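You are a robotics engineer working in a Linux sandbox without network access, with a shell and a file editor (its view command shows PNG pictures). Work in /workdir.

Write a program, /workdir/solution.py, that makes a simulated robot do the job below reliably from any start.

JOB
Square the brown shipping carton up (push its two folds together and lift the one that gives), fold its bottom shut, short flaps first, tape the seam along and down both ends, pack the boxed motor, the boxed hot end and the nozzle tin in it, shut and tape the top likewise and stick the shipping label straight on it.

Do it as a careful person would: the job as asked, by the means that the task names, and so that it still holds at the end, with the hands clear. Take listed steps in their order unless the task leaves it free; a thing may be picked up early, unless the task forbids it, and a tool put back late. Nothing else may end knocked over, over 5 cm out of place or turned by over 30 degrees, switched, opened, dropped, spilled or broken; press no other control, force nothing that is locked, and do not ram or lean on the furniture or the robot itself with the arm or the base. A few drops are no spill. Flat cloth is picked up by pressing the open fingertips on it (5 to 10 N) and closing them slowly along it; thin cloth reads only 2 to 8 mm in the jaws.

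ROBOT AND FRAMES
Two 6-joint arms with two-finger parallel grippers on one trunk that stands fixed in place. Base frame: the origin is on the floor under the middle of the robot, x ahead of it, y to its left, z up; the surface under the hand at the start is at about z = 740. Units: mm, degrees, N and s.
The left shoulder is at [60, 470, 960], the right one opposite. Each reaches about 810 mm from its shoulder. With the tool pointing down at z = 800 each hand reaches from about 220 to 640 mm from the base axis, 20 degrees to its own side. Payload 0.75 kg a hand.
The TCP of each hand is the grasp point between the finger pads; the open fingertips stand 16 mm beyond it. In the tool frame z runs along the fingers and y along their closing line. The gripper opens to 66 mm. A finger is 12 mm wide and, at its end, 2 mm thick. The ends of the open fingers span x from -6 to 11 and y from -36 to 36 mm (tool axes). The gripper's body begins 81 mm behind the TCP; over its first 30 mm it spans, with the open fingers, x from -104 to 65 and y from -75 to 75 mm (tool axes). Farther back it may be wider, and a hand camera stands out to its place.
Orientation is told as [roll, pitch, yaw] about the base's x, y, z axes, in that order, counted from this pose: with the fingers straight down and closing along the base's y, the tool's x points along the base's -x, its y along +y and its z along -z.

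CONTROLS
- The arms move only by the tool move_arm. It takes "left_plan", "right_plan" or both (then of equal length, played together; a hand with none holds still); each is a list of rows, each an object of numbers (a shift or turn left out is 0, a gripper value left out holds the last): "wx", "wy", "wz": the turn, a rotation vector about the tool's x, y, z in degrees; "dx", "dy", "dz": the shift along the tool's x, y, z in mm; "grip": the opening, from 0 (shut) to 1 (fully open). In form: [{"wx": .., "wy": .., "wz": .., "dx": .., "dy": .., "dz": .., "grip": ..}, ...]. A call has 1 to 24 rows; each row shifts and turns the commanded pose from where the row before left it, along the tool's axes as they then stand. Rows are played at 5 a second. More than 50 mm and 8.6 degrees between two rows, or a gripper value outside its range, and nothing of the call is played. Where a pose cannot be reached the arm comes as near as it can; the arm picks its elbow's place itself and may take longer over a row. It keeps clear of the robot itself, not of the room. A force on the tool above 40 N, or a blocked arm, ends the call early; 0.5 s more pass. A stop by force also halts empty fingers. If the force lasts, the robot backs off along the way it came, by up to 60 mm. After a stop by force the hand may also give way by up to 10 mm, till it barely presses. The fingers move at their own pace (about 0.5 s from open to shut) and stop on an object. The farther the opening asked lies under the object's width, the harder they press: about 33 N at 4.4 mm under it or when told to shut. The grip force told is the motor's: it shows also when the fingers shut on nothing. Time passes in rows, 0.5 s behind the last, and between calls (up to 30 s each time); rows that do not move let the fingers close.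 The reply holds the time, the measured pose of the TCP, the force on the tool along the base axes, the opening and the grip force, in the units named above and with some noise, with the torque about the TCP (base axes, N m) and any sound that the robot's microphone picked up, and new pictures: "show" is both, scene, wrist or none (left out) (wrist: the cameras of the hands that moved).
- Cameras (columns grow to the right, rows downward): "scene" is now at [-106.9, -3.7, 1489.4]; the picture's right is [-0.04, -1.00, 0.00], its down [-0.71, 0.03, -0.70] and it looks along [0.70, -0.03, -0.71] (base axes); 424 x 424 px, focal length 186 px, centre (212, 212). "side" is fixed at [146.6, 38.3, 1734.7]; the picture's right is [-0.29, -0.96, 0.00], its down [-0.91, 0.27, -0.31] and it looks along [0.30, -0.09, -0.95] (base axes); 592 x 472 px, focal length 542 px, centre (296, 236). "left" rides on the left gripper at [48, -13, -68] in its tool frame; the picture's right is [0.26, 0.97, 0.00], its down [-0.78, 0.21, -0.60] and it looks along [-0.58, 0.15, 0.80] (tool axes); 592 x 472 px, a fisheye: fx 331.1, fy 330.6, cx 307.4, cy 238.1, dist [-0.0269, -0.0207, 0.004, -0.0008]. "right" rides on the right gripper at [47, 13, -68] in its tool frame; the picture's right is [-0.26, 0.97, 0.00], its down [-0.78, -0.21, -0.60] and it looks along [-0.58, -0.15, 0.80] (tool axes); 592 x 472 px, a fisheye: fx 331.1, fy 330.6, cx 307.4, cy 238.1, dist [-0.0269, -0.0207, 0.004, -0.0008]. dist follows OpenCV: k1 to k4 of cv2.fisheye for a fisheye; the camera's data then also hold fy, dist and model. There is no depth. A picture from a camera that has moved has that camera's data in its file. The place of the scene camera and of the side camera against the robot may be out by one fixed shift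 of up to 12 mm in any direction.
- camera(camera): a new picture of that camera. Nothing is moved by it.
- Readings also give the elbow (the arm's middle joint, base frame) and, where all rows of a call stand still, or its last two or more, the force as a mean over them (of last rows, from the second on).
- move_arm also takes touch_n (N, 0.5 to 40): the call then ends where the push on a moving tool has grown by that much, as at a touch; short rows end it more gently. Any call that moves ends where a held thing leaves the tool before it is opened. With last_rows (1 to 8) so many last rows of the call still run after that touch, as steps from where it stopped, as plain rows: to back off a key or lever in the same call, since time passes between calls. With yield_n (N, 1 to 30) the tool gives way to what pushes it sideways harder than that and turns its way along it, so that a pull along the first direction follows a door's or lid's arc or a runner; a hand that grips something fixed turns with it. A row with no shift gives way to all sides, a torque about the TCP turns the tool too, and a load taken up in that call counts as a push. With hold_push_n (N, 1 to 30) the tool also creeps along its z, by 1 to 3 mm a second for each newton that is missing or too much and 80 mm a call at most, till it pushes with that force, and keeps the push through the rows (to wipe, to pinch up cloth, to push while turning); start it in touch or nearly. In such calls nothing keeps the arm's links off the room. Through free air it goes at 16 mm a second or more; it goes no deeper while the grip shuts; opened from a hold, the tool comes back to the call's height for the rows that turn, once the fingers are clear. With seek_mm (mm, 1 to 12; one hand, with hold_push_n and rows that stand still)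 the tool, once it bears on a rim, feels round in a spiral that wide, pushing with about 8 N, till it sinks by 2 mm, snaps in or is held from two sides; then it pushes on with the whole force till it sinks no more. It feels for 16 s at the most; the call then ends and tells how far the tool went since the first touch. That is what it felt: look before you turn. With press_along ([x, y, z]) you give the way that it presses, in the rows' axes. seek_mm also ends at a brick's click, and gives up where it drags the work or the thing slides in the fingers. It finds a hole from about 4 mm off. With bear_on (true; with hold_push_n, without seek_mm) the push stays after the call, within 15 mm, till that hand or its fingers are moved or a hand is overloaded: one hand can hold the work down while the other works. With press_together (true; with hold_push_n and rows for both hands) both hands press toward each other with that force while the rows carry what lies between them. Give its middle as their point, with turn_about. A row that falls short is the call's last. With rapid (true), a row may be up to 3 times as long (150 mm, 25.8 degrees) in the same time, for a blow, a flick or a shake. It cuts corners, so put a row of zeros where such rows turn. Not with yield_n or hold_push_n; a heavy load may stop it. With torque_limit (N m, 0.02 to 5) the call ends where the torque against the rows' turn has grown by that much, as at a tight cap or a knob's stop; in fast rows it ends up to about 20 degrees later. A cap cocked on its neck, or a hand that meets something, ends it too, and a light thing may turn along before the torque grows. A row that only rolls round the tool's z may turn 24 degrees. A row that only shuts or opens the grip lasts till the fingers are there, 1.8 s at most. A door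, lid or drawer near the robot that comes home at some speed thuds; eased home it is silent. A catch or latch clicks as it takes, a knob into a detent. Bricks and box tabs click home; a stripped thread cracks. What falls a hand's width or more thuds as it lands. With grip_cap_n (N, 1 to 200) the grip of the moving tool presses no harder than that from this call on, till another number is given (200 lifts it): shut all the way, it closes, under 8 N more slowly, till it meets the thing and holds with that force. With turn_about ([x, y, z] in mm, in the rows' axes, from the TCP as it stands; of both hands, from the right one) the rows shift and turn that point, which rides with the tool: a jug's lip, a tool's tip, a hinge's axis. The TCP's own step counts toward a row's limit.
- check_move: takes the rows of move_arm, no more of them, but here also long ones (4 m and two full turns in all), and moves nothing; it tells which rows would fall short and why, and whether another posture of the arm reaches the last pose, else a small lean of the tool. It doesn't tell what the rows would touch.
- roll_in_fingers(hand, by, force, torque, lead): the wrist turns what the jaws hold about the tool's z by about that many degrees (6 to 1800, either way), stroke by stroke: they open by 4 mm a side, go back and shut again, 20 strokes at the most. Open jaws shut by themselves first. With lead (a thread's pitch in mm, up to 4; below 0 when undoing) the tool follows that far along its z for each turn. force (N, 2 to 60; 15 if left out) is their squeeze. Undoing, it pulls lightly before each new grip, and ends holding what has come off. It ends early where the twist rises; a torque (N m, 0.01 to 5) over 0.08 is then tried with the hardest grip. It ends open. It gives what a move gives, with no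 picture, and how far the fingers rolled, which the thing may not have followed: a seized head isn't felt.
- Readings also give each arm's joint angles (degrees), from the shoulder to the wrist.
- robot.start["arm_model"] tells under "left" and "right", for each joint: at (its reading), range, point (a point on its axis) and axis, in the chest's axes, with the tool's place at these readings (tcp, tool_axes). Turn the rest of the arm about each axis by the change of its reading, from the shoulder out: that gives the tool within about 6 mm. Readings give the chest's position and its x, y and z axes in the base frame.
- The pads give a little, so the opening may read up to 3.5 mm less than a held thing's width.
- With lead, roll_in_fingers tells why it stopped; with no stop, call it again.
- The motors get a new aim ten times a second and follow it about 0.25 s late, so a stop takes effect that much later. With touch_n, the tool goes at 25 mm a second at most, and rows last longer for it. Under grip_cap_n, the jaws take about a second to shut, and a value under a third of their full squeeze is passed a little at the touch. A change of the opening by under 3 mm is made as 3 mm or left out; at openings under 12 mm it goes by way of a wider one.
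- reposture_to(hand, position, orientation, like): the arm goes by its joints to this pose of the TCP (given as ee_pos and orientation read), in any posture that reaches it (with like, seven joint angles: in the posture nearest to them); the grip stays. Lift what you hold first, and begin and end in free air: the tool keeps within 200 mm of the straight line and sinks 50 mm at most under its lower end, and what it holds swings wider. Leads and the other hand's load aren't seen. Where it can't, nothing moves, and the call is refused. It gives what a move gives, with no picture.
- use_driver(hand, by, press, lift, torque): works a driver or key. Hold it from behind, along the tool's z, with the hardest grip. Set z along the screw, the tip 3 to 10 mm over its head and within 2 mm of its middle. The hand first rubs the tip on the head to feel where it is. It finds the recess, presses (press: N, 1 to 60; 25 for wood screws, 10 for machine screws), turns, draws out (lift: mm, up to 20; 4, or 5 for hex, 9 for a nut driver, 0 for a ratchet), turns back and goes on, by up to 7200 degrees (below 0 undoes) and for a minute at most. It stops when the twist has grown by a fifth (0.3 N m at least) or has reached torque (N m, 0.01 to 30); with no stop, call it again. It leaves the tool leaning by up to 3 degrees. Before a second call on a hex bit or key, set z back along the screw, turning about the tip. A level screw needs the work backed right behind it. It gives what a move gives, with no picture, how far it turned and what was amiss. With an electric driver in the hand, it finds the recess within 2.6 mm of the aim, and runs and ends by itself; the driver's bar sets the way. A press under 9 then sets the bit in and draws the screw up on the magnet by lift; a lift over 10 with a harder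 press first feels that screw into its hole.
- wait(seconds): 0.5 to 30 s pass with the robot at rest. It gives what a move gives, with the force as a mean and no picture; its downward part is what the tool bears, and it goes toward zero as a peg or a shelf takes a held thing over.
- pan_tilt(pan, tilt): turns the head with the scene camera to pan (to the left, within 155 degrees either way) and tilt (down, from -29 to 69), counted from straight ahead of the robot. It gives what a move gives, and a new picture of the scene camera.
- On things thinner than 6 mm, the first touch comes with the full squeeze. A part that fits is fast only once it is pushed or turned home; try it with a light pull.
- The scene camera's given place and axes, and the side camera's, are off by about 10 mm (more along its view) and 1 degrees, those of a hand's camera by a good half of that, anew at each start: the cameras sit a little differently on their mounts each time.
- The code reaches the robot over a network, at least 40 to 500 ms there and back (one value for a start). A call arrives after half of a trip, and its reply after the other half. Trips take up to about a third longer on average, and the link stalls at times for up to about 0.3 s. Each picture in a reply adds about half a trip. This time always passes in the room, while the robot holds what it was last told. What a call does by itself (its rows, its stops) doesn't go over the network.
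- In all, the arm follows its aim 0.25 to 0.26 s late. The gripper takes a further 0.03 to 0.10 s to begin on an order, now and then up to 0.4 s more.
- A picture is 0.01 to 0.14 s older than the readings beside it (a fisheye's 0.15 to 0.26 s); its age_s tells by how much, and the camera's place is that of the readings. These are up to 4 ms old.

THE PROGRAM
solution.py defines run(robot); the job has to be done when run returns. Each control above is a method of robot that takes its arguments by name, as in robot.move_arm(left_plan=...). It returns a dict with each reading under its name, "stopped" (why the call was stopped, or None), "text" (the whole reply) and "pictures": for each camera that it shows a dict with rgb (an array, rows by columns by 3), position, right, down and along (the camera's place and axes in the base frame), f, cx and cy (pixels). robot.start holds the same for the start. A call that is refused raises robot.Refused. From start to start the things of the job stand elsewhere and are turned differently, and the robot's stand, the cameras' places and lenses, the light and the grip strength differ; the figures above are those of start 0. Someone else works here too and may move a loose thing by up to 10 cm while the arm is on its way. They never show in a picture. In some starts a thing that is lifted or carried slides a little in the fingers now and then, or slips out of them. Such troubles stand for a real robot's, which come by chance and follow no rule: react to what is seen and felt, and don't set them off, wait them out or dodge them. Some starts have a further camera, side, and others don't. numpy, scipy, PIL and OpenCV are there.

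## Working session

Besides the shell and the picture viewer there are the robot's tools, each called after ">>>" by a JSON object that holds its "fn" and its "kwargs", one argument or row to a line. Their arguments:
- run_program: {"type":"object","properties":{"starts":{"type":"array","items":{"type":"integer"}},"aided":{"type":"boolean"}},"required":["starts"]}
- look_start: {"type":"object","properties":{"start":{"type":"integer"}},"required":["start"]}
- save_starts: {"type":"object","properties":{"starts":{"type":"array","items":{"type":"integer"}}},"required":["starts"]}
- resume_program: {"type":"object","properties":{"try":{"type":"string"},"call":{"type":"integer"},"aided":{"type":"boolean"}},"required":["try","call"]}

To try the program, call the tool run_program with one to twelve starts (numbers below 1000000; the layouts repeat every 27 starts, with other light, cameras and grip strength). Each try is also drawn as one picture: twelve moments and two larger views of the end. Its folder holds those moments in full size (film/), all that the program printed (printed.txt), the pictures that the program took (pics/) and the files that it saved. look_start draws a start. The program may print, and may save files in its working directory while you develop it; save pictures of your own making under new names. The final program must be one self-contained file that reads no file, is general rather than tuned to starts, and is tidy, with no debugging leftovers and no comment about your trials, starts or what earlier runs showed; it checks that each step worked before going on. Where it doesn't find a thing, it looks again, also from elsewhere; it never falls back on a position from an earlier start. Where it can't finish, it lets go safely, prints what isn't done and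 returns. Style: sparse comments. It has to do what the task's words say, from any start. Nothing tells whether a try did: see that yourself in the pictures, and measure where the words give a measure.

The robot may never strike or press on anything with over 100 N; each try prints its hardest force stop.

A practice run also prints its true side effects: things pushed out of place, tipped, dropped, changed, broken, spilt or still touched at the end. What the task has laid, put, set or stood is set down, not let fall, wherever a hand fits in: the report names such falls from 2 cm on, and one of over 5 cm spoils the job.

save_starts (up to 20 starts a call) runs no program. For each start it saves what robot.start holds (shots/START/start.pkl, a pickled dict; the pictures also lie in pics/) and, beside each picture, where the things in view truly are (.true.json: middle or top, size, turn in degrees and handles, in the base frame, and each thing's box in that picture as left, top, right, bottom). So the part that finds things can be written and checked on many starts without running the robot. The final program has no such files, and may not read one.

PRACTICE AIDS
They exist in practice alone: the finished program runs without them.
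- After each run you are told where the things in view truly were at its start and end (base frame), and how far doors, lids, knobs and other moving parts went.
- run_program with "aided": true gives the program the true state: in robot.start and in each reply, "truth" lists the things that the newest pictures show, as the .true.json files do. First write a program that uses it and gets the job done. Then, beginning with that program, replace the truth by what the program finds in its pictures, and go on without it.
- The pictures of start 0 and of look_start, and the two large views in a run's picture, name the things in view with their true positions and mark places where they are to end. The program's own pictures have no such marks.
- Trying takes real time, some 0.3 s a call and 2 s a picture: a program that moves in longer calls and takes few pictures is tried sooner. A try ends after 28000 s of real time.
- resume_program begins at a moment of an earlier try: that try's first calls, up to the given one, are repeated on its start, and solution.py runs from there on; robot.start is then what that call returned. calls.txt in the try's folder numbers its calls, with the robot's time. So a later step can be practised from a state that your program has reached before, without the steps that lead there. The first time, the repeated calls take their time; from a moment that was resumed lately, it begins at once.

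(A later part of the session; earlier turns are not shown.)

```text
    for _n in ('survey','slide_flat','open_tube','square_up','fold_shut','tape_seam','lay_down','turn_over','pack_goods'): wrapm(_n,lambda s,n=_n:mark(s,n))
                                                                                                                                                  ~~~~^^^^^
  File "solution.py", line 1387, in mark
    pickle.dump(freeze(d),open(f'mark_{b.robot.n}.pkl','wb'))
    ~~~~~~~~~~~^^^^^^^^^^^^^^^^^^^^^^^^^^^^^^^^^^^^^^^^^^^^^^
_pickle.PicklingError: Can't pickle <class '<run_path>.View'>: import of module '<run_path>' failed

During handling of the above exception, another exception occurred:

Traceback (most recent call last):
  File "solution.py", line 1486, in run
    finally: mark(DEV[0],'end'); pickle.dump(LOG,open('log.pkl','wb')); print('cpu',round(time.process_time()))
             ~~~~^^^^^^^^^^^^^^
  File "solution.py", line 1387, in mark
    pickle.dump(freeze(d),open(f'mark_{b.robot.n}.pkl','wb'))
    ~~~~~~~~~~~^^^^^^^^^^^^^^^^^^^^^^^^^^^^^^^^^^^^^^^^^^^^^^
_pickle.PicklingError: Can't pickle <class '<run_path>.View'>: import of module '<run_path>' failed

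start 12: the program crashed; ended at 87 s after 30 calls; force stops 0; side effects: none; picture: runs/098_start12/film.png
truly, at the start (base frame, mm): boxed motor middle [516.0, 330.0, 775.0], turned -91.0 degrees; brown shipping carton inside top [407.0, 122.0, 818.0], turned -94.0 degrees; boxed hot end middle [425.0, 339.0, 769.0], turned -100.0 degrees; nozzle tin middle [335.0, 344.0, 766.0], turned -96.0 degrees; shipping label middle [394.0, -426.0, 829.0], turned -96.0 degrees; brown shipping carton back bottom flap middle [352.0, -25.0, 751.0], turned to 0.0 degrees (shut 90.0, open 0.0); brown shipping carton back wall middle [440.0, -31.0, 751.0], turned to 178.0 degrees (shut 90.0, open 0.0); brown shipping carton back top flap middle [529.0, -38.0, 751.0], turned to 0.0 degrees (shut 90.0, open 0.0); brown shipping carton front bottom flap middle [363.0, 125.0, 742.0], turned to 0.0 degrees (shut 90.0, open 0.0); brown shipping carton left bottom flap middle [370.0, 160.0, 748.0], turned to 0.0 degrees (shut 90.0, open 0.0); red tape gun middle [470.0, -284.0, 783.0], turned -4.0 degrees; order board middle [427.0, 339.0, 747.0], turned -96.0 degrees; brown shipping carton left wall middle [455.0, 153.0, 748.0], turned to 2.0 degrees (shut 90.0, open 0.0); brown shipping carton front top flap middle [540.0, 111.0, 742.0], turned to 0.0 degrees (shut 90.0, open 0.0); brown shipping carton left top flap middle [539.0, 147.0, 748.0], turned to 0.0 degrees (shut 90.0, open 0.0); packing tool board middle [465.0, -365.0, 747.0], turned -96.0 degrees
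truly, at the end (base frame, mm): boxed motor middle [516.0, 330.0, 775.0], turned -91.0 degrees; brown shipping carton inside top [477.0, 94.0, 818.0], turned -93.0 degrees; boxed hot end middle [425.0, 339.0, 769.0], turned -100.0 degrees; nozzle tin middle [335.0, 344.0, 766.0], turned -96.0 degrees; shipping label middle [394.0, -426.0, 829.0], turned -96.0 degrees; brown shipping carton left bottom flap middle [439.0, 132.0, 748.0], turned to 0.0 degrees (shut 90.0, open 0.0); brown shipping carton right bottom flap middle [427.0, -88.0, 744.0], turned to -0.0 degrees (shut 90.0, open 0.0); brown shipping carton back bottom flap middle [425.0, -53.0, 751.0], turned to 0.0 degrees (shut 90.0, open 0.0); brown shipping carton front bottom flap middle [433.0, 97.0, 742.0], turned to 0.1 degrees (shut 90.0, open 0.0); red tape gun middle [470.0, -284.0, 783.0], turned -4.0 degrees; brown shipping carton left wall middle [523.0, 127.0, 748.0], turned to 2.0 degrees (shut 90.0, open 0.0); brown shipping carton back wall middle [513.0, -58.0, 751.0], turned to 178.0 degrees (shut 90.0, open 0.0); order board middle [427.0, 339.0, 747.0], turned -96.0 degrees; packing tool board middle [465.0, -365.0, 747.0], turned -96.0 degrees; brown shipping carton back top flap middle [602.0, -62.0, 751.0], turned to 0.0 degrees (shut 90.0, open 0.0); brown shipping carton left top flap middle [608.0, 122.0, 748.0], turned to 0.0 degrees (shut 90.0, open 0.0)
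truly, parts that move: brown shipping carton back bottom flap turns from 90 (shut) to 0 (open) degrees: 0 at the start, 0 to 0 on the way, 0 at the end; brown shipping carton back wall turns from 90 (shut) to 0 (open) degrees: 178 at the start, 178 to 178 on the way, 178 at the end; brown shipping carton back top flap turns from 90 (shut) to 0 (open) degrees: 0 at the start, 0 to 0 on the way, 0 at the end; brown shipping carton front bottom flap turns from 90 (shut) to 0 (open) degrees: 0 at the start, 0 to 0.1 on the way, 0.1 at the end; brown shipping carton left bottom flap turns from 90 (shut) to 0 (open) degrees: 0 at the start, 0 to 0 on the way, 0 at the end; brown shipping carton left wall turns from 90 (shut) to 0 (open) degrees: 2 at the start, 2 to 2 on the way, 2 at the end; brown shipping carton front top flap turns from 90 (shut) to 0 (open) degrees: 0 at the start, 0 to 0 on the way, 0 at the end; brown shipping carton left top flap turns from 90 (shut) to 0 (open) degrees: 0 at the start, 0 to 0 on the way, 0 at the end
Traceback (most recent call last):
  File "solution.py", line 1485, in run
    try: main_run(Counter(robot))
         ~~~~~~~~^^^^^^^^^^^^^^^^
  File "solution.py", line 1331, in run
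    steps[0][1]()
    ~~~~~~~~~~~^^
  File "solution.py", line 1465, in g
    r=f(s,*a); after(s,*a); return r
  File "solution.py", line 961, in square_up
    self.repeat(self.open_tube, lambda: self.model is upside_down, 4)
    ~~~~~~~~~~~^^^^^^^^^^^^^^^^^^^^^^^^^^^^^^^^^^^^^^^^^^^^^^^^^^^^^^
  File "solution.py", line 795, in repeat
    step()
    ~~~~^^
  File "solution.py", line 1465, in g
    r=f(s,*a); after(s,*a); return r
  File "solution.py", line 906, in open_tube
    self.repeat(self.slide_flat, lambda: self.carton.near(FLAT, 15, 5))
    ~~~~~~~~~~~^^^^^^^^^^^^^^^^^^^^^^^^^^^^^^^^^^^^^^^^^^^^^^^^^^^^^^^^
  File "solution.py", line 795, in repeat
    step()
    ~~~~^^
  File "solution.py", line 1465, in g
    r=f(s,*a); after(s,*a); return r
               ~~~~~^^^^^^
  File "solution.py", line 1474, in <lambda>
    for _n in ('survey','slide_flat','open_tube','square_up','fold_shut','tape_seam','lay_down','turn_over','pack_goods'): wrapm(_n,lambda s,n=_n:mark(s,n))
                                                                                                                                                  ~~~~^^^^^
  File "solution.py", line 1387, in mark
    pickle.dump(freeze(d),open(f'mark_{b.robot.n}.pkl','wb'))
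    ~~~~~~~~~~~^^^^^^^^^^^^^^^^^^^^^^^^^^^^^^^^^^^^^^^^^^^^^^
_pickle.PicklingError: Can't pickle <class '<run_path>.View'>: import of module '<run_path>' failed

During handling of the above exception, another exception occurred:

Traceback (most recent call last):
  File "solution.py", line 1486, in run
    finally: mark(DEV[0],'end'); pickle.dump(LOG,open('log.pkl','wb')); print('cpu',round(time.process_time()))
             ~~~~^^^^^^^^^^^^^^
  File "solution.py", line 1387, in mark
    pickle.dump(freeze(d),open(f'mark_{b.robot.n}.pkl','wb'))
    ~~~~~~~~~~~^^^^^^^^^^^^^^^^^^^^^^^^^^^^^^^^^^^^^^^^^^^^^^
_pickle.PicklingError: Can't pickle <class '<run_path>.View'>: import of module '<run_path>' failed

start 13: the program crashed; ended at 96 s after 31 calls; force stops 0; side effects: none; picture: runs/098_start13/film.png
truly, at the start (base frame, mm): brown shipping carton middle [395.0, 66.0, 742.0], turned -101.0 degrees; boxed motor middle [492.0, 293.0, 775.0], turned -93.0 degrees; brown shipping carton inside top [351.0, 74.0, 818.0], turned -101.0 degrees; boxed hot end middle [401.0, 306.0, 769.0], turned -102.0 degrees; nozzle tin middle [311.0, 315.0, 766.0], turned -98.0 degrees; shipping label middle [373.0, -437.0, 829.0], turned -96.0 degrees; order board middle [403.0, 306.0, 747.0], turned -98.0 degrees; brown shipping carton back wall middle [365.0, -81.0, 751.0], turned to 178.0 degrees (shut 90.0, open 0.0); brown shipping carton back bottom flap middle [278.0, -64.0, 751.0], turned to 0.0 degrees (shut 90.0, open 0.0); brown shipping carton back top flap middle [452.0, -99.0, 751.0], turned to 0.0 degrees (shut 90.0, open 0.0); brown shipping carton front bottom flap middle [308.0, 83.0, 742.0], turned to 0.0 degrees (shut 90.0,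 open 0.0); brown shipping carton left wall middle [402.0, 100.0, 748.0], turned to 2.0 degrees (shut 90.0, open 0.0); brown shipping carton left bottom flap middle [319.0, 117.0, 748.0], turned to 0.0 degrees (shut 90.0, open 0.0); brown shipping carton front top flap middle [482.0, 48.0, 742.0], turned to 0.0 degrees (shut 90.0, open 0.0); grey work t-shirt middle [472.0, 583.0, 784.0], its own corners (two of the hem, then the upper outer ends) [[378.0, 575.0, 743.0], [482.0, 601.0, 742.0], [391.0, 454.0, 752.0], [403.0, 642.0, 741.0]], the middle of its top edge [582.0, 551.0, 745.0], 12% lying open; brown shipping carton left top flap middle [485.0, 83.0, 748.0], turned to 0.0 degrees (shut 90.0, open 0.0)
truly, at the end (base frame, mm): boxed motor middle [492.0, 293.0, 775.0], turned -93.0 degrees; brown shipping carton inside top [481.0, 91.0, 818.0], turned -92.0 degrees; boxed hot end middle [401.0, 306.0, 769.0], turned -102.0 degrees; nozzle tin middle [311.0, 315.0, 766.0], turned -98.0 degrees; shipping label middle [373.0, -437.0, 829.0], turned -96.0 degrees; brown shipping carton left bottom flap middle [442.0, 127.0, 748.0], turned to 0.0 degrees (shut 90.0, open 0.0); brown shipping carton right bottom flap middle [435.0, -93.0, 744.0], turned to -0.0 degrees (shut 90.0, open 0.0); brown shipping carton back bottom flap middle [432.0, -58.0, 751.0], turned to 0.0 degrees (shut 90.0, open 0.0); brown shipping carton front bottom flap middle [437.0, 92.0, 742.0], turned to 0.2 degrees (shut 90.0, open 0.0); order board middle [403.0, 306.0, 747.0], turned -98.0 degrees; red tape gun middle [452.0, -296.0, 783.0], turned -4.0 degrees; brown shipping carton left wall middle [527.0, 124.0, 748.0], turned to 2.0 degrees (shut 90.0, open 0.0); brown shipping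 carton back wall middle [521.0, -61.0, 751.0], turned to 178.0 degrees (shut 90.0, open 0.0); brown shipping carton left top flap middle [612.0, 122.0, 748.0], turned to 0.0 degrees (shut 90.0, open 0.0); packing tool board middle [445.0, -377.0, 747.0], turned -96.0 degrees; brown shipping carton back top flap middle [610.0, -63.0, 751.0], turned to 0.0 degrees (shut 90.0, open 0.0)
truly, parts that move: brown shipping carton back wall turns from 90 (shut) to 0 (open) degrees: 178 at the start, 178 to 178 on the way, 178 at the end; brown shipping carton back bottom flap turns from 90 (shut) to 0 (open) degrees: 0 at the start, 0 to 0 on the way, 0 at the end; brown shipping carton back top flap turns from 90 (shut) to 0 (open) degrees: 0 at the start, 0 to 0 on the way, 0 at the end; brown shipping carton front bottom flap turns from 90 (shut) to 0 (open) degrees: 0 at the start, 0 to 0.2 on the way, 0.2 at the end; brown shipping carton left wall turns from 90 (shut) to 0 (open) degrees: 2 at the start, 2 to 2 on the way, 2 at the end; brown shipping carton left bottom flap turns from 90 (shut) to 0 (open) degrees: 0 at the start, 0 to 0 on the way, 0 at the end; brown shipping carton front top flap turns from 90 (shut) to 0 (open) degrees: 0 at the start, 0 to 0 on the way, 0 at the end; brown shipping carton left top flap turns from 90 (shut) to 0 (open) degrees: 0 at the start, 0 to 0 on the way, 0 at the end
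Traceback (most recent call last):
  File "solution.py", line 1485, in run
    try: main_run(Counter(robot))
         ~~~~~~~~^^^^^^^^^^^^^^^^
  File "solution.py", line 1331, in run
    steps[0][1]()
    ~~~~~~~~~~~^^
  File "solution.py", line 1465, in g
    r=f(s,*a); after(s,*a); return r
  File "solution.py", line 961, in square_up
    self.repeat(self.open_tube, lambda: self.model is upside_down, 4)
    ~~~~~~~~~~~^^^^^^^^^^^^^^^^^^^^^^^^^^^^^^^^^^^^^^^^^^^^^^^^^^^^^^
  File "solution.py", line 795, in repeat
    step()
    ~~~~^^
  File "solution.py", line 1465, in g
    r=f(s,*a); after(s,*a); return r
  File "solution.py", line 906, in open_tube
    self.repeat(self.slide_flat, lambda: self.carton.near(FLAT, 15, 5))
    ~~~~~~~~~~~^^^^^^^^^^^^^^^^^^^^^^^^^^^^^^^^^^^^^^^^^^^^^^^^^^^^^^^^
  File "solution.py", line 795, in repeat
    step()
    ~~~~^^
  File "solution.py", line 1465, in g
    r=f(s,*a); after(s,*a); return r
               ~~~~~^^^^^^
  File "solution.py", line 1474, in <lambda>
    for _n in ('survey','slide_flat','open_tube','square_up','fold_shut','tape_seam','lay_down','turn_over','pack_goods'): wrapm(_n,lambda s,n=_n:mark(s,n))
                                                                                                                                                  ~~~~^^^^^
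  File "solution.py", line 1387, in mark
    pickle.dump(freeze(d),open(f'mark_{b.robot.n}.pkl','wb'))
    ~~~~~~~~~~~^^^^^^^^^^^^^^^^^^^^^^^^^^^^^^^^^^^^^^^^^^^^^^
_pickle.PicklingError: Can't pickle <class '<run_path>.View'>: import of module '<run_path>' failed

During handling of the above exception, another exception occurred:

Traceback (most recent call last):
  File "solution.py", line 1486, in run
    finally: mark(DEV[0],'end'); pickle.dump(LOG,open('log.pkl','wb')); print('cpu',round(time.process_time()))
             ~~~~^^^^^^^^^^^^^^
  File "solution.py", line 1387, in mark
    pickle.dump(freeze(d),open(f'mark_{b.robot.n}.pkl','wb'))
    ~~~~~~~~~~~^^^^^^^^^^^^^^^^^^^^^^^^^^^^^^^^^^^^^^^^^^^^^^
_pickle.PicklingError: Can't pickle <class '<run_path>.View'>: import of module '<run_path>' failed

start 14: the program crashed; ended at 89 s after 30 calls; force stops 0; side effects: none; picture: runs/098_start14/film.png
truly, at the start (base frame, mm): boxed motor middle [517.0, 320.0, 775.0], turned -85.0 degrees; brown shipping carton inside top [410.0, 114.0, 818.0], turned -109.0 degrees; boxed hot end middle [425.0, 320.0, 769.0], turned -94.0 degrees; nozzle tin middle [335.0, 315.0, 766.0], turned -90.0 degrees; shipping label middle [441.0, -424.0, 829.0], turned -82.0 degrees; brown shipping carton back bottom flap middle [319.0, -13.0, 751.0], turned to 0.0 degrees (shut 90.0, open 0.0); brown shipping carton back wall middle [403.0, -42.0, 751.0], turned to 178.0 degrees (shut 90.0, open 0.0); brown shipping carton back top flap middle [486.0, -72.0, 751.0], turned to 0.0 degrees (shut 90.0, open 0.0); brown shipping carton front bottom flap middle [369.0, 129.0, 742.0], turned to 0.0 degrees (shut 90.0, open 0.0); brown shipping carton left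 bottom flap middle [384.0, 160.0, 748.0], turned to 0.0 degrees (shut 90.0, open 0.0); brown shipping carton left wall middle [464.0, 132.0, 748.0], turned to 2.0 degrees (shut 90.0, open 0.0); brown shipping carton front top flap middle [536.0, 70.0, 742.0], turned to 0.0 degrees (shut 90.0, open 0.0); red tape gun middle [481.0, -268.0, 783.0], turned 10.0 degrees; brown shipping carton left top flap middle [544.0, 104.0, 748.0], turned to 0.0 degrees (shut 90.0, open 0.0); order board middle [427.0, 320.0, 747.0], turned -90.0 degrees; packing tool board middle [495.0, -348.0, 747.0], turned -82.0 degrees
truly, at the end (base frame, mm): boxed motor middle [517.0, 320.0, 775.0], turned -85.0 degrees; brown shipping carton inside top [465.0, 104.0, 818.0], turned -94.0 degrees; boxed hot end middle [425.0, 320.0, 769.0], turned -94.0 degrees; nozzle tin middle [335.0, 315.0, 766.0], turned -90.0 degrees; shipping label middle [441.0, -424.0, 829.0], turned -82.0 degrees; brown shipping carton left bottom flap middle [427.0, 142.0, 748.0], turned to 0.0 degrees (shut 90.0, open 0.0); brown shipping carton right bottom flap middle [411.0, -78.0, 744.0], turned to -0.0 degrees (shut 90.0, open 0.0); brown shipping carton back bottom flap middle [410.0, -42.0, 751.0], turned to 0.0 degrees (shut 90.0, open 0.0); brown shipping carton front bottom flap middle [421.0, 107.0, 742.0], turned to 0.1 degrees (shut 90.0, open 0.0); red tape gun middle [481.0, -268.0, 783.0], turned 10.0 degrees; brown shipping carton back wall middle [498.0, -49.0, 751.0], turned to 178.0 degrees (shut 90.0, open 0.0); brown shipping carton left wall middle [512.0, 136.0, 748.0], turned to 2.0 degrees (shut 90.0, open 0.0); order board middle [427.0, 320.0, 747.0], turned -90.0 degrees; brown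 shipping carton back top flap middle [587.0, -55.0, 751.0], turned to 0.0 degrees (shut 90.0, open 0.0); brown shipping carton left top flap middle [597.0, 130.0, 748.0], turned to 0.0 degrees (shut 90.0, open 0.0); packing tool board middle [495.0, -348.0, 747.0], turned -82.0 degrees
truly, parts that move: brown shipping carton back bottom flap turns from 90 (shut) to 0 (open) degrees: 0 at the start, 0 to 0 on the way, 0 at the end; brown shipping carton back wall turns from 90 (shut) to 0 (open) degrees: 178 at the start, 178 to 178 on the way, 178 at the end; brown shipping carton back top flap turns from 90 (shut) to 0 (open) degrees: 0 at the start, 0 to 0 on the way, 0 at the end; brown shipping carton front bottom flap turns from 90 (shut) to 0 (open) degrees: 0 at the start, 0 to 0.1 on the way, 0.1 at the end; brown shipping carton left bottom flap turns from 90 (shut) to 0 (open) degrees: 0 at the start, 0 to 0 on the way, 0 at the end; brown shipping carton left wall turns from 90 (shut) to 0 (open) degrees: 2 at the start, 2 to 2 on the way, 2 at the end; brown shipping carton front top flap turns from 90 (shut) to 0 (open) degrees: 0 at the start, 0 to 0 on the way, 0 at the end; brown shipping carton left top flap turns from 90 (shut) to 0 (open) degrees: 0 at the start, 0 to 0 on the way, 0 at the end
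Traceback (most recent call last):
  File "solution.py", line 1485, in run
    try: main_run(Counter(robot))
         ~~~~~~~~^^^^^^^^^^^^^^^^
  File "solution.py", line 1331, in run
    steps[0][1]()
    ~~~~~~~~~~~^^
  File "solution.py", line 1465, in g
    r=f(s,*a); after(s,*a); return r
  File "solution.py", line 961, in square_up
    self.repeat(self.open_tube, lambda: self.model is upside_down, 4)
    ~~~~~~~~~~~^^^^^^^^^^^^^^^^^^^^^^^^^^^^^^^^^^^^^^^^^^^^^^^^^^^^^^
  File "solution.py", line 795, in repeat
    step()
    ~~~~^^
  File "solution.py", line 1465, in g
    r=f(s,*a); after(s,*a); return r
  File "solution.py", line 906, in open_tube
    self.repeat(self.slide_flat, lambda: self.carton.near(FLAT, 15, 5))
    ~~~~~~~~~~~^^^^^^^^^^^^^^^^^^^^^^^^^^^^^^^^^^^^^^^^^^^^^^^^^^^^^^^^
  File "solution.py", line 795, in repeat
    step()
    ~~~~^^
  File "solution.py", line 1465, in g
    r=f(s,*a); after(s,*a); return r
               ~~~~~^^^^^^
  File "solution.py", line 1474, in <lambda>
    for _n in ('survey','slide_flat','open_tube','square_up','fold_shut','tape_seam','lay_down','turn_over','pack_goods'): wrapm(_n,lambda s,n=_n:mark(s,n))
                                                                                                                                                  ~~~~^^^^^
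  File "solution.py", line 1387, in mark
    pickle.dump(freeze(d),open(f'mark_{b.robot.n}.pkl','wb'))
    ~~~~~~~~~~~^^^^^^^^^^^^^^^^^^^^^^^^^^^^^^^^^^^^^^^^^^^^^^
_pickle.PicklingError: Can't pickle <class '<run_path>.View'>: import of module '<run_path>' failed

During handling of the above exception, another exception occurred:

Traceback (most recent call last):
  File "solution.py", line 1486, in run
    finally: mark(DEV[0],'end'); pickle.dump(LOG,open('log.pkl','wb')); print('cpu',round(time.process_time()))
             ~~~~^^^^^^^^^^^^^^
  File "solution.py", line 1387, in mark
    pickle.dump(freeze(d),open(f'mark_{b.robot.n}.pkl','wb'))
    ~~~~~~~~~~~^^^^^^^^^^^^^^^^^^^^^^^^^^^^^^^^^^^^^^^^^^^^^^
_pickle.PicklingError: Can't pickle <class '<run_path>.View'>: import of module '<run_path>' failed

start 15: the program crashed; ended at 89 s after 31 calls; force stops 0; side effects: none; picture: runs/098_start15/film.png
truly, at the start (base frame, mm): brown shipping carton middle [437.0, 82.0, 742.0], turned -81.0 degrees; boxed motor middle [560.0, 342.0, 775.0], turned -87.0 degrees; brown shipping carton inside top [393.0, 75.0, 818.0], turned -81.0 degrees; boxed hot end middle [468.0, 346.0, 769.0], turned -96.0 degrees; nozzle tin middle [378.0, 345.0, 766.0], turned -92.0 degrees; shipping label middle [407.0, -402.0, 829.0], turned -92.0 degrees; brown shipping carton back bottom flap middle [373.0, -80.0, 751.0], turned to 0.0 degrees (shut 90.0, open 0.0); brown shipping carton back wall middle [461.0, -66.0, 751.0], turned to 178.0 degrees (shut 90.0, open 0.0); order board middle [470.0, 346.0, 747.0], turned -92.0 degrees; brown shipping carton front bottom flap middle [349.0, 68.0, 742.0], turned to 0.0 degrees (shut 90.0, open 0.0);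 brown shipping carton left bottom flap middle [347.0, 103.0, 748.0], turned to 0.0 degrees (shut 90.0, open 0.0); red tape gun middle [473.0, -255.0, 783.0], turned 0.0 degrees; brown shipping carton back top flap middle [548.0, -52.0, 751.0], turned to 0.0 degrees (shut 90.0, open 0.0); brown shipping carton left wall middle [431.0, 117.0, 748.0], turned to 2.0 degrees (shut 90.0, open 0.0); grey work t-shirt middle [522.0, 632.0, 784.0], its own corners (two of the hem, then the upper outer ends) [[428.0, 624.0, 743.0], [532.0, 651.0, 742.0], [441.0, 504.0, 752.0], [453.0, 692.0, 741.0]], the middle of its top edge [632.0, 600.0, 745.0], 12% lying open; brown shipping carton front top flap middle [525.0, 96.0, 742.0], turned to 0.0 degrees (shut 90.0, open 0.0)
truly, at the end (base frame, mm): brown shipping carton middle [520.0, 87.0, 742.0], turned -88.0 degrees; boxed motor middle [560.0, 342.0, 775.0], turned -87.0 degrees; brown shipping carton inside top [475.0, 85.0, 818.0], turned -88.0 degrees; boxed hot end middle [468.0, 346.0, 769.0], turned -96.0 degrees; nozzle tin middle [378.0, 345.0, 766.0], turned -92.0 degrees; shipping label middle [407.0, -402.0, 829.0], turned -92.0 degrees; brown shipping carton left bottom flap middle [434.0, 119.0, 748.0], turned to 0.0 degrees (shut 90.0, open 0.0); brown shipping carton back bottom flap middle [436.0, -66.0, 751.0], turned to 0.0 degrees (shut 90.0, open 0.0); brown shipping carton front bottom flap middle [431.0, 84.0, 742.0], turned to 0.1 degrees (shut 90.0, open 0.0); red tape gun middle [473.0, -255.0, 783.0], turned 0.0 degrees; brown shipping carton left wall middle [518.0, 122.0, 748.0], turned to 2.0 degrees (shut 90.0, open 0.0); brown shipping carton back wall middle [525.0, -63.0, 751.0], turned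 to 178.0 degrees (shut 90.0, open 0.0); order board middle [470.0, 346.0, 747.0], turned -92.0 degrees; packing tool board middle [474.0, -336.0, 747.0], turned -92.0 degrees; label feeder middle [433.0, -403.0, 791.0], turned -92.0 degrees; brown shipping carton left top flap middle [603.0, 125.0, 748.0], turned to 0.0 degrees (shut 90.0, open 0.0)
truly, parts that move: brown shipping carton back bottom flap turns from 90 (shut) to 0 (open) degrees: 0 at the start, 0 to 0 on the way, 0 at the end; brown shipping carton back wall turns from 90 (shut) to 0 (open) degrees: 178 at the start, 178 to 178 on the way, 178 at the end; brown shipping carton front bottom flap turns from 90 (shut) to 0 (open) degrees: 0 at the start, 0 to 0.1 on the way, 0.1 at the end; brown shipping carton left bottom flap turns from 90 (shut) to 0 (open) degrees: 0 at the start, 0 to 0 on the way, 0 at the end; brown shipping carton back top flap turns from 90 (shut) to 0 (open) degrees: 0 at the start, 0 to 0 on the way, 0 at the end; brown shipping carton left wall turns from 90 (shut) to 0 (open) degrees: 2 at the start, 2 to 2 on the way, 2 at the end; brown shipping carton front top flap turns from 90 (shut) to 0 (open) degrees: 0 at the start, 0 to 0 on the way, 0 at the end; brown shipping carton right bottom flap turns from 90 (shut) to 0 (open) degrees: -0 at the start, -0 to -0 on the way, -0 at the end
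Traceback (most recent call last):
  File "solution.py", line 1485, in run
    try: main_run(Counter(robot))
         ~~~~~~~~^^^^^^^^^^^^^^^^
  File "solution.py", line 1331, in run
    steps[0][1]()
    ~~~~~~~~~~~^^
  File "solution.py", line 1465, in g
    r=f(s,*a); after(s,*a); return r
  File "solution.py", line 961, in square_up
    self.repeat(self.open_tube, lambda: self.model is upside_down, 4)
    ~~~~~~~~~~~^^^^^^^^^^^^^^^^^^^^^^^^^^^^^^^^^^^^^^^^^^^^^^^^^^^^^^
  File "solution.py", line 795, in repeat
    step()
    ~~~~^^
  File "solution.py", line 1465, in g
    r=f(s,*a); after(s,*a); return r
  File "solution.py", line 906, in open_tube
    self.repeat(self.slide_flat, lambda: self.carton.near(FLAT, 15, 5))
    ~~~~~~~~~~~^^^^^^^^^^^^^^^^^^^^^^^^^^^^^^^^^^^^^^^^^^^^^^^^^^^^^^^^
  File "solution.py", line 795, in repeat
    step()
    ~~~~^^
  File "solution.py", line 1465, in g
    r=f(s,*a); after(s,*a); return r
               ~~~~~^^^^^^
  File "solution.py", line 1474, in <lambda>
    for _n in ('survey','slide_flat','open_tube','square_up','fold_shut','tape_seam','lay_down','turn_over','pack_goods'): wrapm(_n,lambda s,n=_n:mark(s,n))
                                                                                                                                                  ~~~~^^^^^
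  File "solution.py", line 1387, in mark
    pickle.dump(freeze(d),open(f'mark_{b.robot.n}.pkl','wb'))
    ~~~~~~~~~~~^^^^^^^^^^^^^^^^^^^^^^^^^^^^^^^^^^^^^^^^^^^^^^
_pickle.PicklingError: Can't pickle <class '<run_path>.View'>: import of module '<run_path>' failed

During handling of the above exception, another exception occurred:

Traceback (most recent call last):
  File "solution.py", line 1486, in run
    finally: mark(DEV[0],'end'); pickle.dump(LOG,open('log.pkl','wb')); print('cpu',round(time.process_time()))
             ~~~~^^^^^^^^^^^^^^
  File "solution.py", line 1387, in mark
    pickle.dump(freeze(d),open(f'mark_{b.robot.n}.pkl','wb'))
    ~~~~~~~~~~~^^^^^^^^^^^^^^^^^^^^^^^^^^^^^^^^^^^^^^^^^^^^^^
_pickle.PicklingError: Can't pickle <class '<run_path>.View'>: import of module '<run_path>' failed

start 17: the program crashed; ended at 87 s after 31 calls; force stops 0; side effects: none; picture: runs/098_start17/film.png
truly, at the start (base frame, mm): brown shipping carton middle [461.0, 92.0, 742.0], turned -97.0 degrees; boxed motor middle [562.0, 348.0, 775.0], turned -91.0 degrees; brown shipping carton inside top [416.0, 97.0, 818.0], turned -97.0 degrees; boxed hot end middle [470.0, 358.0, 769.0], turned -100.0 degrees; nozzle tin middle [380.0, 364.0, 766.0], turned -96.0 degrees; shipping label middle [403.0, -397.0, 829.0], turned -103.0 degrees; order board middle [472.0, 358.0, 747.0], turned -96.0 degrees; brown shipping carton back bottom flap middle [355.0, -47.0, 751.0], turned to 0.0 degrees (shut 90.0, open 0.0); brown shipping carton left bottom flap middle [380.0, 137.0, 748.0], turned to 0.0 degrees (shut 90.0, open 0.0); brown shipping carton left wall middle [465.0, 127.0, 748.0], turned to 2.0 degrees (shut 90.0, open 0.0);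 brown shipping carton back wall middle [444.0, -57.0, 751.0], turned to 178.0 degrees (shut 90.0, open 0.0); brown shipping carton front bottom flap middle [372.0, 102.0, 742.0], turned to 0.0 degrees (shut 90.0, open 0.0); brown shipping carton left top flap middle [549.0, 117.0, 748.0], turned to 0.0 degrees (shut 90.0, open 0.0); brown shipping carton back top flap middle [532.0, -67.0, 751.0], turned to 0.0 degrees (shut 90.0, open 0.0); brown shipping carton front top flap middle [549.0, 82.0, 742.0], turned to 0.0 degrees (shut 90.0, open 0.0); red tape gun middle [497.0, -266.0, 783.0], turned -11.0 degrees
truly, at the end (base frame, mm): boxed motor middle [562.0, 348.0, 775.0], turned -91.0 degrees; brown shipping carton inside top [473.0, 94.0, 818.0], turned -92.0 degrees; boxed hot end middle [470.0, 358.0, 769.0], turned -100.0 degrees; nozzle tin middle [380.0, 364.0, 766.0], turned -96.0 degrees; shipping label middle [403.0, -397.0, 829.0], turned -103.0 degrees; brown shipping carton left bottom flap middle [433.0, 130.0, 748.0], turned to 0.0 degrees (shut 90.0, open 0.0); brown shipping carton right bottom flap middle [427.0, -90.0, 744.0], turned to -0.0 degrees (shut 90.0, open 0.0); brown shipping carton back bottom flap middle [424.0, -55.0, 751.0], turned to 0.0 degrees (shut 90.0, open 0.0); brown shipping carton front bottom flap middle [428.0, 95.0, 742.0], turned to 0.1 degrees (shut 90.0, open 0.0); red tape gun middle [497.0, -266.0, 783.0], turned -11.0 degrees; brown shipping carton back wall middle [513.0, -57.0, 751.0], turned to 178.0 degrees (shut 90.0, open 0.0); brown shipping carton left wall middle [518.0, 128.0, 748.0], turned to 2.0 degrees (shut 90.0, open 0.0); order board middle [472.0, 358.0, 747.0], turned -96.0 degrees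; label feeder middle [428.0, -403.0, 791.0], turned -103.0 degrees; packing tool board middle [482.0, -345.0, 747.0], turned -103.0 degrees; brown shipping carton back top flap middle [601.0, -60.0, 751.0], turned to 0.0 degrees (shut 90.0, open 0.0)
truly, parts that move: brown shipping carton back bottom flap turns from 90 (shut) to 0 (open) degrees: 0 at the start, 0 to 0 on the way, 0 at the end; brown shipping carton left bottom flap turns from 90 (shut) to 0 (open) degrees: 0 at the start, 0 to 0 on the way, 0 at the end; brown shipping carton left wall turns from 90 (shut) to 0 (open) degrees: 2 at the start, 2 to 2 on the way, 2 at the end; brown shipping carton back wall turns from 90 (shut) to 0 (open) degrees: 178 at the start, 178 to 178 on the way, 178 at the end; brown shipping carton front bottom flap turns from 90 (shut) to 0 (open) degrees: 0 at the start, 0 to 0.1 on the way, 0.1 at the end; brown shipping carton left top flap turns from 90 (shut) to 0 (open) degrees: 0 at the start, 0 to 0 on the way, 0 at the end; brown shipping carton back top flap turns from 90 (shut) to 0 (open) degrees: 0 at the start, 0 to 0 on the way, 0 at the end; brown shipping carton front top flap turns from 90 (shut) to 0 (open) degrees: 0 at the start, 0 to 0 on the way, 0 at the end
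Traceback (most recent call last):
  File "solution.py", line 1485, in run
    try: main_run(Counter(robot))
         ~~~~~~~~^^^^^^^^^^^^^^^^
  File "solution.py", line 1331, in run
    steps[0][1]()
    ~~~~~~~~~~~^^
  File "solution.py", line 1465, in g
    r=f(s,*a); after(s,*a); return r
  File "solution.py", line 961, in square_up
    self.repeat(self.open_tube, lambda: self.model is upside_down, 4)
    ~~~~~~~~~~~^^^^^^^^^^^^^^^^^^^^^^^^^^^^^^^^^^^^^^^^^^^^^^^^^^^^^^
  File "solution.py", line 795, in repeat
    step()
    ~~~~^^
  File "solution.py", line 1465, in g
    r=f(s,*a); after(s,*a); return r
  File "solution.py", line 906, in open_tube
    self.repeat(self.slide_flat, lambda: self.carton.near(FLAT, 15, 5))
    ~~~~~~~~~~~^^^^^^^^^^^^^^^^^^^^^^^^^^^^^^^^^^^^^^^^^^^^^^^^^^^^^^^^
  File "solution.py", line 795, in repeat
    step()
    ~~~~^^
  File "solution.py", line 1465, in g
    r=f(s,*a); after(s,*a); return r
               ~~~~~^^^^^^
  File "solution.py", line 1474, in <lambda>
    for _n in ('survey','slide_flat','open_tube','square_up','fold_shut','tape_seam','lay_down','turn_over','pack_goods'): wrapm(_n,lambda s,n=_n:mark(s,n))
                                                                                                                                                  ~~~~^^^^^
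  File "solution.py", line 1387, in mark
    pickle.dump(freeze(d),open(f'mark_{b.robot.n}.pkl','wb'))
    ~~~~~~~~~~~^^^^^^^^^^^^^^^^^^^^^^^^^^^^^^^^^^^^^^^^^^^^^^
_pickle.PicklingError: Can't pickle <class '<run_path>.View'>: import of module '<run_path>' failed

During handling of the above exception, another exception occurred:

Traceback (most recent call last):
  File "solution.py", line 1486, in run
    finally: mark(DEV[0],'end'); pickle.dump(LOG,open('log.pkl','wb')); print('cpu',round(time.process_time()))
             ~~~~^^^^^^^^^^^^^^
  File "solution.py", line 1387, in mark
    pickle.dump(freeze(d),open(f'mark_{b.robot.n}.pkl','wb'))
    ~~~~~~~~~~~^^^^^^^^^^^^^^^^^^^^^^^^^^^^^^^^^^^^^^^^^^^^^^
_pickle.PicklingError: Can't pickle <class '<run_path>.View'>: import of module '<run_path>' failed

start 18: the program crashed; ended at 95 s after 31 calls; force stops 0; side effects: none; picture: runs/098_start18/film.png
truly, at the start (base frame, mm): brown shipping carton middle [396.0, 52.0, 742.0], turned -72.0 degrees; boxed motor middle [566.0, 328.0, 775.0], turned -83.0 degrees; brown shipping carton inside top [354.0, 38.0, 818.0], turned -72.0 degrees; boxed hot end middle [474.0, 325.0, 769.0], turned -92.0 degrees; nozzle tin middle [384.0, 318.0, 766.0], turned -88.0 degrees; shipping label middle [403.0, -439.0, 829.0], turned -92.0 degrees; order board middle [476.0, 325.0, 747.0], turned -88.0 degrees; brown shipping carton back bottom flap middle [358.0, -118.0, 751.0], turned to 0.0 degrees (shut 90.0, open 0.0); brown shipping carton front bottom flap middle [312.0, 25.0, 742.0], turned to 0.0 degrees (shut 90.0, open 0.0); brown shipping carton left bottom flap middle [305.0, 59.0, 748.0], turned to 0.0 degrees (shut 90.0, open 0.0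); brown shipping carton back wall middle [443.0, -91.0, 751.0], turned to 178.0 degrees (shut 90.0, open 0.0); brown shipping carton left top flap middle [466.0, 112.0, 748.0], turned to 0.0 degrees (shut 90.0, open 0.0); brown shipping carton left wall middle [386.0, 85.0, 748.0], turned to 2.0 degrees (shut 90.0, open 0.0); grey work t-shirt middle [522.0, 632.0, 784.0], its own corners (two of the hem, then the upper outer ends) [[428.0, 624.0, 743.0], [532.0, 651.0, 742.0], [441.0, 504.0, 752.0], [453.0, 692.0, 741.0]], the middle of its top edge [632.0, 600.0, 745.0], 12% lying open; brown shipping carton front top flap middle [481.0, 79.0, 742.0], turned to 0.0 degrees (shut 90.0, open 0.0); brown shipping carton back top flap middle [527.0, -63.0, 751.0], turned to 0.0 degrees (shut 90.0, open 0.0)
truly, at the end (base frame, mm): brown shipping carton middle [515.0, 81.0, 742.0], turned -88.0 degrees; boxed motor middle [566.0, 328.0, 775.0], turned -83.0 degrees; brown shipping carton inside top [470.0, 79.0, 818.0], turned -88.0 degrees; boxed hot end middle [474.0, 325.0, 769.0], turned -92.0 degrees; nozzle tin middle [384.0, 318.0, 766.0], turned -88.0 degrees; shipping label middle [403.0, -439.0, 829.0], turned -92.0 degrees; brown shipping carton back bottom flap middle [432.0, -73.0, 751.0], turned to 0.0 degrees (shut 90.0, open 0.0); brown shipping carton left bottom flap middle [429.0, 112.0, 748.0], turned to 0.0 degrees (shut 90.0, open 0.0); brown shipping carton front bottom flap middle [426.0, 77.0, 742.0], turned to 0.1 degrees (shut 90.0, open 0.0); red tape gun middle [470.0, -292.0, 783.0], turned 0.0 degrees; brown shipping carton left wall middle [514.0, 116.0, 748.0], turned to 2.0 degrees (shut 90.0, open 0.0); brown shipping carton back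 wall middle [521.0, -69.0, 751.0], turned to 178.0 degrees (shut 90.0, open 0.0); order board middle [476.0, 325.0, 747.0], turned -88.0 degrees; brown shipping carton left top flap middle [599.0, 119.0, 748.0], turned to 0.0 degrees (shut 90.0, open 0.0); brown shipping carton back top flap middle [610.0, -66.0, 751.0], turned to 0.0 degrees (shut 90.0, open 0.0); packing tool board middle [470.0, -373.0, 747.0], turned -92.0 degrees
truly, parts that move: brown shipping carton back bottom flap turns from 90 (shut) to 0 (open) degrees: 0 at the start, 0 to 0 on the way, 0 at the end; brown shipping carton front bottom flap turns from 90 (shut) to 0 (open) degrees: 0 at the start, 0 to 0.1 on the way, 0.1 at the end; brown shipping carton left bottom flap turns from 90 (shut) to 0 (open) degrees: 0 at the start, 0 to 0 on the way, 0 at the end; brown shipping carton back wall turns from 90 (shut) to 0 (open) degrees: 178 at the start, 178 to 178 on the way, 178 at the end; brown shipping carton left top flap turns from 90 (shut) to 0 (open) degrees: 0 at the start, 0 to 0 on the way, 0 at the end; brown shipping carton left wall turns from 90 (shut) to 0 (open) degrees: 2 at the start, 2 to 2 on the way, 2 at the end; brown shipping carton front top flap turns from 90 (shut) to 0 (open) degrees: 0 at the start, 0 to 0 on the way, 0 at the end; brown shipping carton back top flap turns from 90 (shut) to 0 (open) degrees: 0 at the start, 0 to 0 on the way, 0 at the end
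Traceback (most recent call last):
  File "solution.py", line 1485, in run
    try: main_run(Counter(robot))
         ~~~~~~~~^^^^^^^^^^^^^^^^
  File "solution.py", line 1331, in run
    steps[0][1]()
    ~~~~~~~~~~~^^
  File "solution.py", line 1465, in g
    r=f(s,*a); after(s,*a); return r
  File "solution.py", line 961, in square_up
    self.repeat(self.open_tube, lambda: self.model is upside_down, 4)
    ~~~~~~~~~~~^^^^^^^^^^^^^^^^^^^^^^^^^^^^^^^^^^^^^^^^^^^^^^^^^^^^^^
  File "solution.py", line 795, in repeat
    step()
    ~~~~^^
  File "solution.py", line 1465, in g
    r=f(s,*a); after(s,*a); return r
  File "solution.py", line 906, in open_tube
    self.repeat(self.slide_flat, lambda: self.carton.near(FLAT, 15, 5))
    ~~~~~~~~~~~^^^^^^^^^^^^^^^^^^^^^^^^^^^^^^^^^^^^^^^^^^^^^^^^^^^^^^^^
  File "solution.py", line 795, in repeat
    step()
    ~~~~^^
  File "solution.py", line 1465, in g
    r=f(s,*a); after(s,*a); return r
               ~~~~~^^^^^^
  File "solution.py", line 1474, in <lambda>
    for _n in ('survey','slide_flat','open_tube','square_up','fold_shut','tape_seam','lay_down','turn_over','pack_goods'): wrapm(_n,lambda s,n=_n:mark(s,n))
                                                                                                                                                  ~~~~^^^^^
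  File "solution.py", line 1387, in mark
    pickle.dump(freeze(d),open(f'mark_{b.robot.n}.pkl','wb'))
    ~~~~~~~~~~~^^^^^^^^^^^^^^^^^^^^^^^^^^^^^^^^^^^^^^^^^^^^^^
_pickle.PicklingError: Can't pickle <class '<run_path>.View'>: import of module '<run_path>' failed

During handling of the above exception, another exception occurred:

Traceback (most recent call last):
  File "solution.py", line 1486, in run
    finally: mark(DEV[0],'end'); pickle.dump(LOG,open('log.pkl','wb')); print('cpu',round(time.process_time()))
             ~~~~^^^^^^^^^^^^^^
  File "solution.py", line 1387, in mark
    pickle.dump(freeze(d),open(f'mark_{b.robot.n}.pkl','wb'))
    ~~~~~~~~~~~^^^^^^^^^^^^^^^^^^^^^^^^^^^^^^^^^^^^^^^^^^^^^^
_pickle.PicklingError: Can't pickle <class '<run_path>.View'>: import of module '<run_path>' failed

start 19: the program crashed; ended at 88 s after 29 calls; force stops 0; side effects: none; picture: runs/098_start19/film.png
truly, at the start (base frame, mm): brown shipping carton middle [471.0, 66.0, 742.0], turned -86.0 degrees; boxed motor middle [539.0, 332.0, 775.0], turned -86.0 degrees; brown shipping carton inside top [427.0, 63.0, 818.0], turned -86.0 degrees; boxed hot end middle [447.0, 334.0, 769.0], turned -95.0 degrees; nozzle tin middle [357.0, 332.0, 766.0], turned -91.0 degrees; shipping label middle [403.0, -419.0, 829.0], turned -94.0 degrees; brown shipping carton back bottom flap middle [393.0, -90.0, 751.0], turned to 0.0 degrees (shut 90.0, open 0.0); brown shipping carton front bottom flap middle [383.0, 60.0, 742.0], turned to 0.0 degrees (shut 90.0, open 0.0); brown shipping carton back wall middle [481.0, -84.0, 751.0], turned to 178.0 degrees (shut 90.0, open 0.0); brown shipping carton left bottom flap middle [384.0, 95.0, 748.0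], turned to 0.0 degrees (shut 90.0, open 0.0); brown shipping carton left wall middle [469.0, 101.0, 748.0], turned to 2.0 degrees (shut 90.0, open 0.0); order board middle [449.0, 334.0, 747.0], turned -91.0 degrees; brown shipping carton back top flap middle [570.0, -78.0, 751.0], turned to 0.0 degrees (shut 90.0, open 0.0); red tape gun middle [475.0, -274.0, 783.0], turned -2.0 degrees; brown shipping carton front top flap middle [560.0, 71.0, 742.0], turned to 0.0 degrees (shut 90.0, open 0.0); brown shipping carton left top flap middle [554.0, 106.0, 748.0], turned to 0.0 degrees (shut 90.0, open 0.0)
truly, at the end (base frame, mm): brown shipping carton middle [512.0, 82.0, 742.0], turned -88.0 degrees; boxed motor middle [539.0, 332.0, 775.0], turned -86.0 degrees; brown shipping carton inside top [467.0, 81.0, 818.0], turned -88.0 degrees; boxed hot end middle [447.0, 334.0, 769.0], turned -95.0 degrees; nozzle tin middle [357.0, 332.0, 766.0], turned -91.0 degrees; shipping label middle [403.0, -419.0, 829.0], turned -94.0 degrees; brown shipping carton back bottom flap middle [428.0, -70.0, 751.0], turned to 0.0 degrees (shut 90.0, open 0.0); brown shipping carton left bottom flap middle [426.0, 115.0, 748.0], turned to 0.0 degrees (shut 90.0, open 0.0); brown shipping carton front bottom flap middle [423.0, 80.0, 742.0], turned to 0.1 degrees (shut 90.0, open 0.0); red tape gun middle [475.0, -274.0, 783.0], turned -2.0 degrees; brown shipping carton left wall middle [511.0, 118.0, 748.0], turned to 2.0 degrees (shut 90.0, open 0.0); brown shipping carton back wall middle [517.0, -67.0, 751.0], turned to 178.0 degrees (shut 90.0, open 0.0); order board middle [449.0, 334.0, 747.0], turned -91.0 degrees; packing tool board middle [472.0, -355.0, 747.0], turned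 -94.0 degrees; brown shipping carton left top flap middle [596.0, 120.0, 748.0], turned to 0.0 degrees (shut 90.0, open 0.0); label feeder middle [429.0, -420.0, 791.0], turned -94.0 degrees
truly, parts that move: brown shipping carton back bottom flap turns from 90 (shut) to 0 (open) degrees: 0 at the start, 0 to 0 on the way, 0 at the end; brown shipping carton front bottom flap turns from 90 (shut) to 0 (open) degrees: 0 at the start, 0 to 0.1 on the way, 0.1 at the end; brown shipping carton back wall turns from 90 (shut) to 0 (open) degrees: 178 at the start, 178 to 178 on the way, 178 at the end; brown shipping carton left bottom flap turns from 90 (shut) to 0 (open) degrees: 0 at the start, 0 to 0 on the way, 0 at the end; brown shipping carton left wall turns from 90 (shut) to 0 (open) degrees: 2 at the start, 2 to 2 on the way, 2 at the end; brown shipping carton back top flap turns from 90 (shut) to 0 (open) degrees: 0 at the start, 0 to 0 on the way, 0 at the end; brown shipping carton front top flap turns from 90 (shut) to 0 (open) degrees: 0 at the start, 0 to 0 on the way, 0 at the end; brown shipping carton left top flap turns from 90 (shut) to 0 (open) degrees: 0 at the start, 0 to 0 on the way, 0 at the end
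Traceback (most recent call last):
  File "solution.py", line 1485, in run
    try: main_run(Counter(robot))
         ~~~~~~~~^^^^^^^^^^^^^^^^
  File "solution.py", line 1331, in run
    steps[0][1]()
    ~~~~~~~~~~~^^
  File "solution.py", line 1465, in g
    r=f(s,*a); after(s,*a); return r
  File "solution.py", line 961, in square_up
    self.repeat(self.open_tube, lambda: self.model is upside_down, 4)
    ~~~~~~~~~~~^^^^^^^^^^^^^^^^^^^^^^^^^^^^^^^^^^^^^^^^^^^^^^^^^^^^^^
  File "solution.py", line 795, in repeat
    step()
    ~~~~^^
  File "solution.py", line 1465, in g
    r=f(s,*a); after(s,*a); return r
  File "solution.py", line 906, in open_tube
    self.repeat(self.slide_flat, lambda: self.carton.near(FLAT, 15, 5))
    ~~~~~~~~~~~^^^^^^^^^^^^^^^^^^^^^^^^^^^^^^^^^^^^^^^^^^^^^^^^^^^^^^^^
  File "solution.py", line 795, in repeat
    step()
    ~~~~^^
  File "solution.py", line 1465, in g
    r=f(s,*a); after(s,*a); return r
               ~~~~~^^^^^^
  File "solution.py", line 1474, in <lambda>
    for _n in ('survey','slide_flat','open_tube','square_up','fold_shut','tape_seam','lay_down','turn_over','pack_goods'): wrapm(_n,lambda s,n=_n:mark(s,n))
                                                                                                                                                  ~~~~^^^^^
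  File "solution.py", line 1387, in mark
    pickle.dump(freeze(d),open(f'mark_{b.robot.n}.pkl','wb'))
    ~~~~~~~~~~~^^^^^^^^^^^^^^^^^^^^^^^^^^^^^^^^^^^^^^^^^^^^^^
_pickle.PicklingError: Can't pickle <class '<run_path>.View'>: import of module '<run_path>' failed

During handling of the above exception, another exception occurred:

Traceback (most recent call last):
  File "solution.py", line 1486, in run
    finally: mark(DEV[0],'end'); pickle.dump(LOG,open('log.pkl','wb')); print('cpu',round(time.process_time()))
             ~~~~^^^^^^^^^^^^^^
  File "solution.py", line 1387, in mark
    pickle.dump(freeze(d),open(f'mark_{b.robot.n}.pkl','wb'))
    ~~~~~~~~~~~^^^^^^^^^^^^^^^^^^^^^^^^^^^^^^^^^^^^^^^^^^^^^^
_pickle.PicklingError: Can't pickle <class '<run_path>.View'>: import of module '<run_path>' failed

start 21: the program crashed; ended at 89 s after 31 calls; force stops 0; side effects: none; picture: runs/098_start21/film.png
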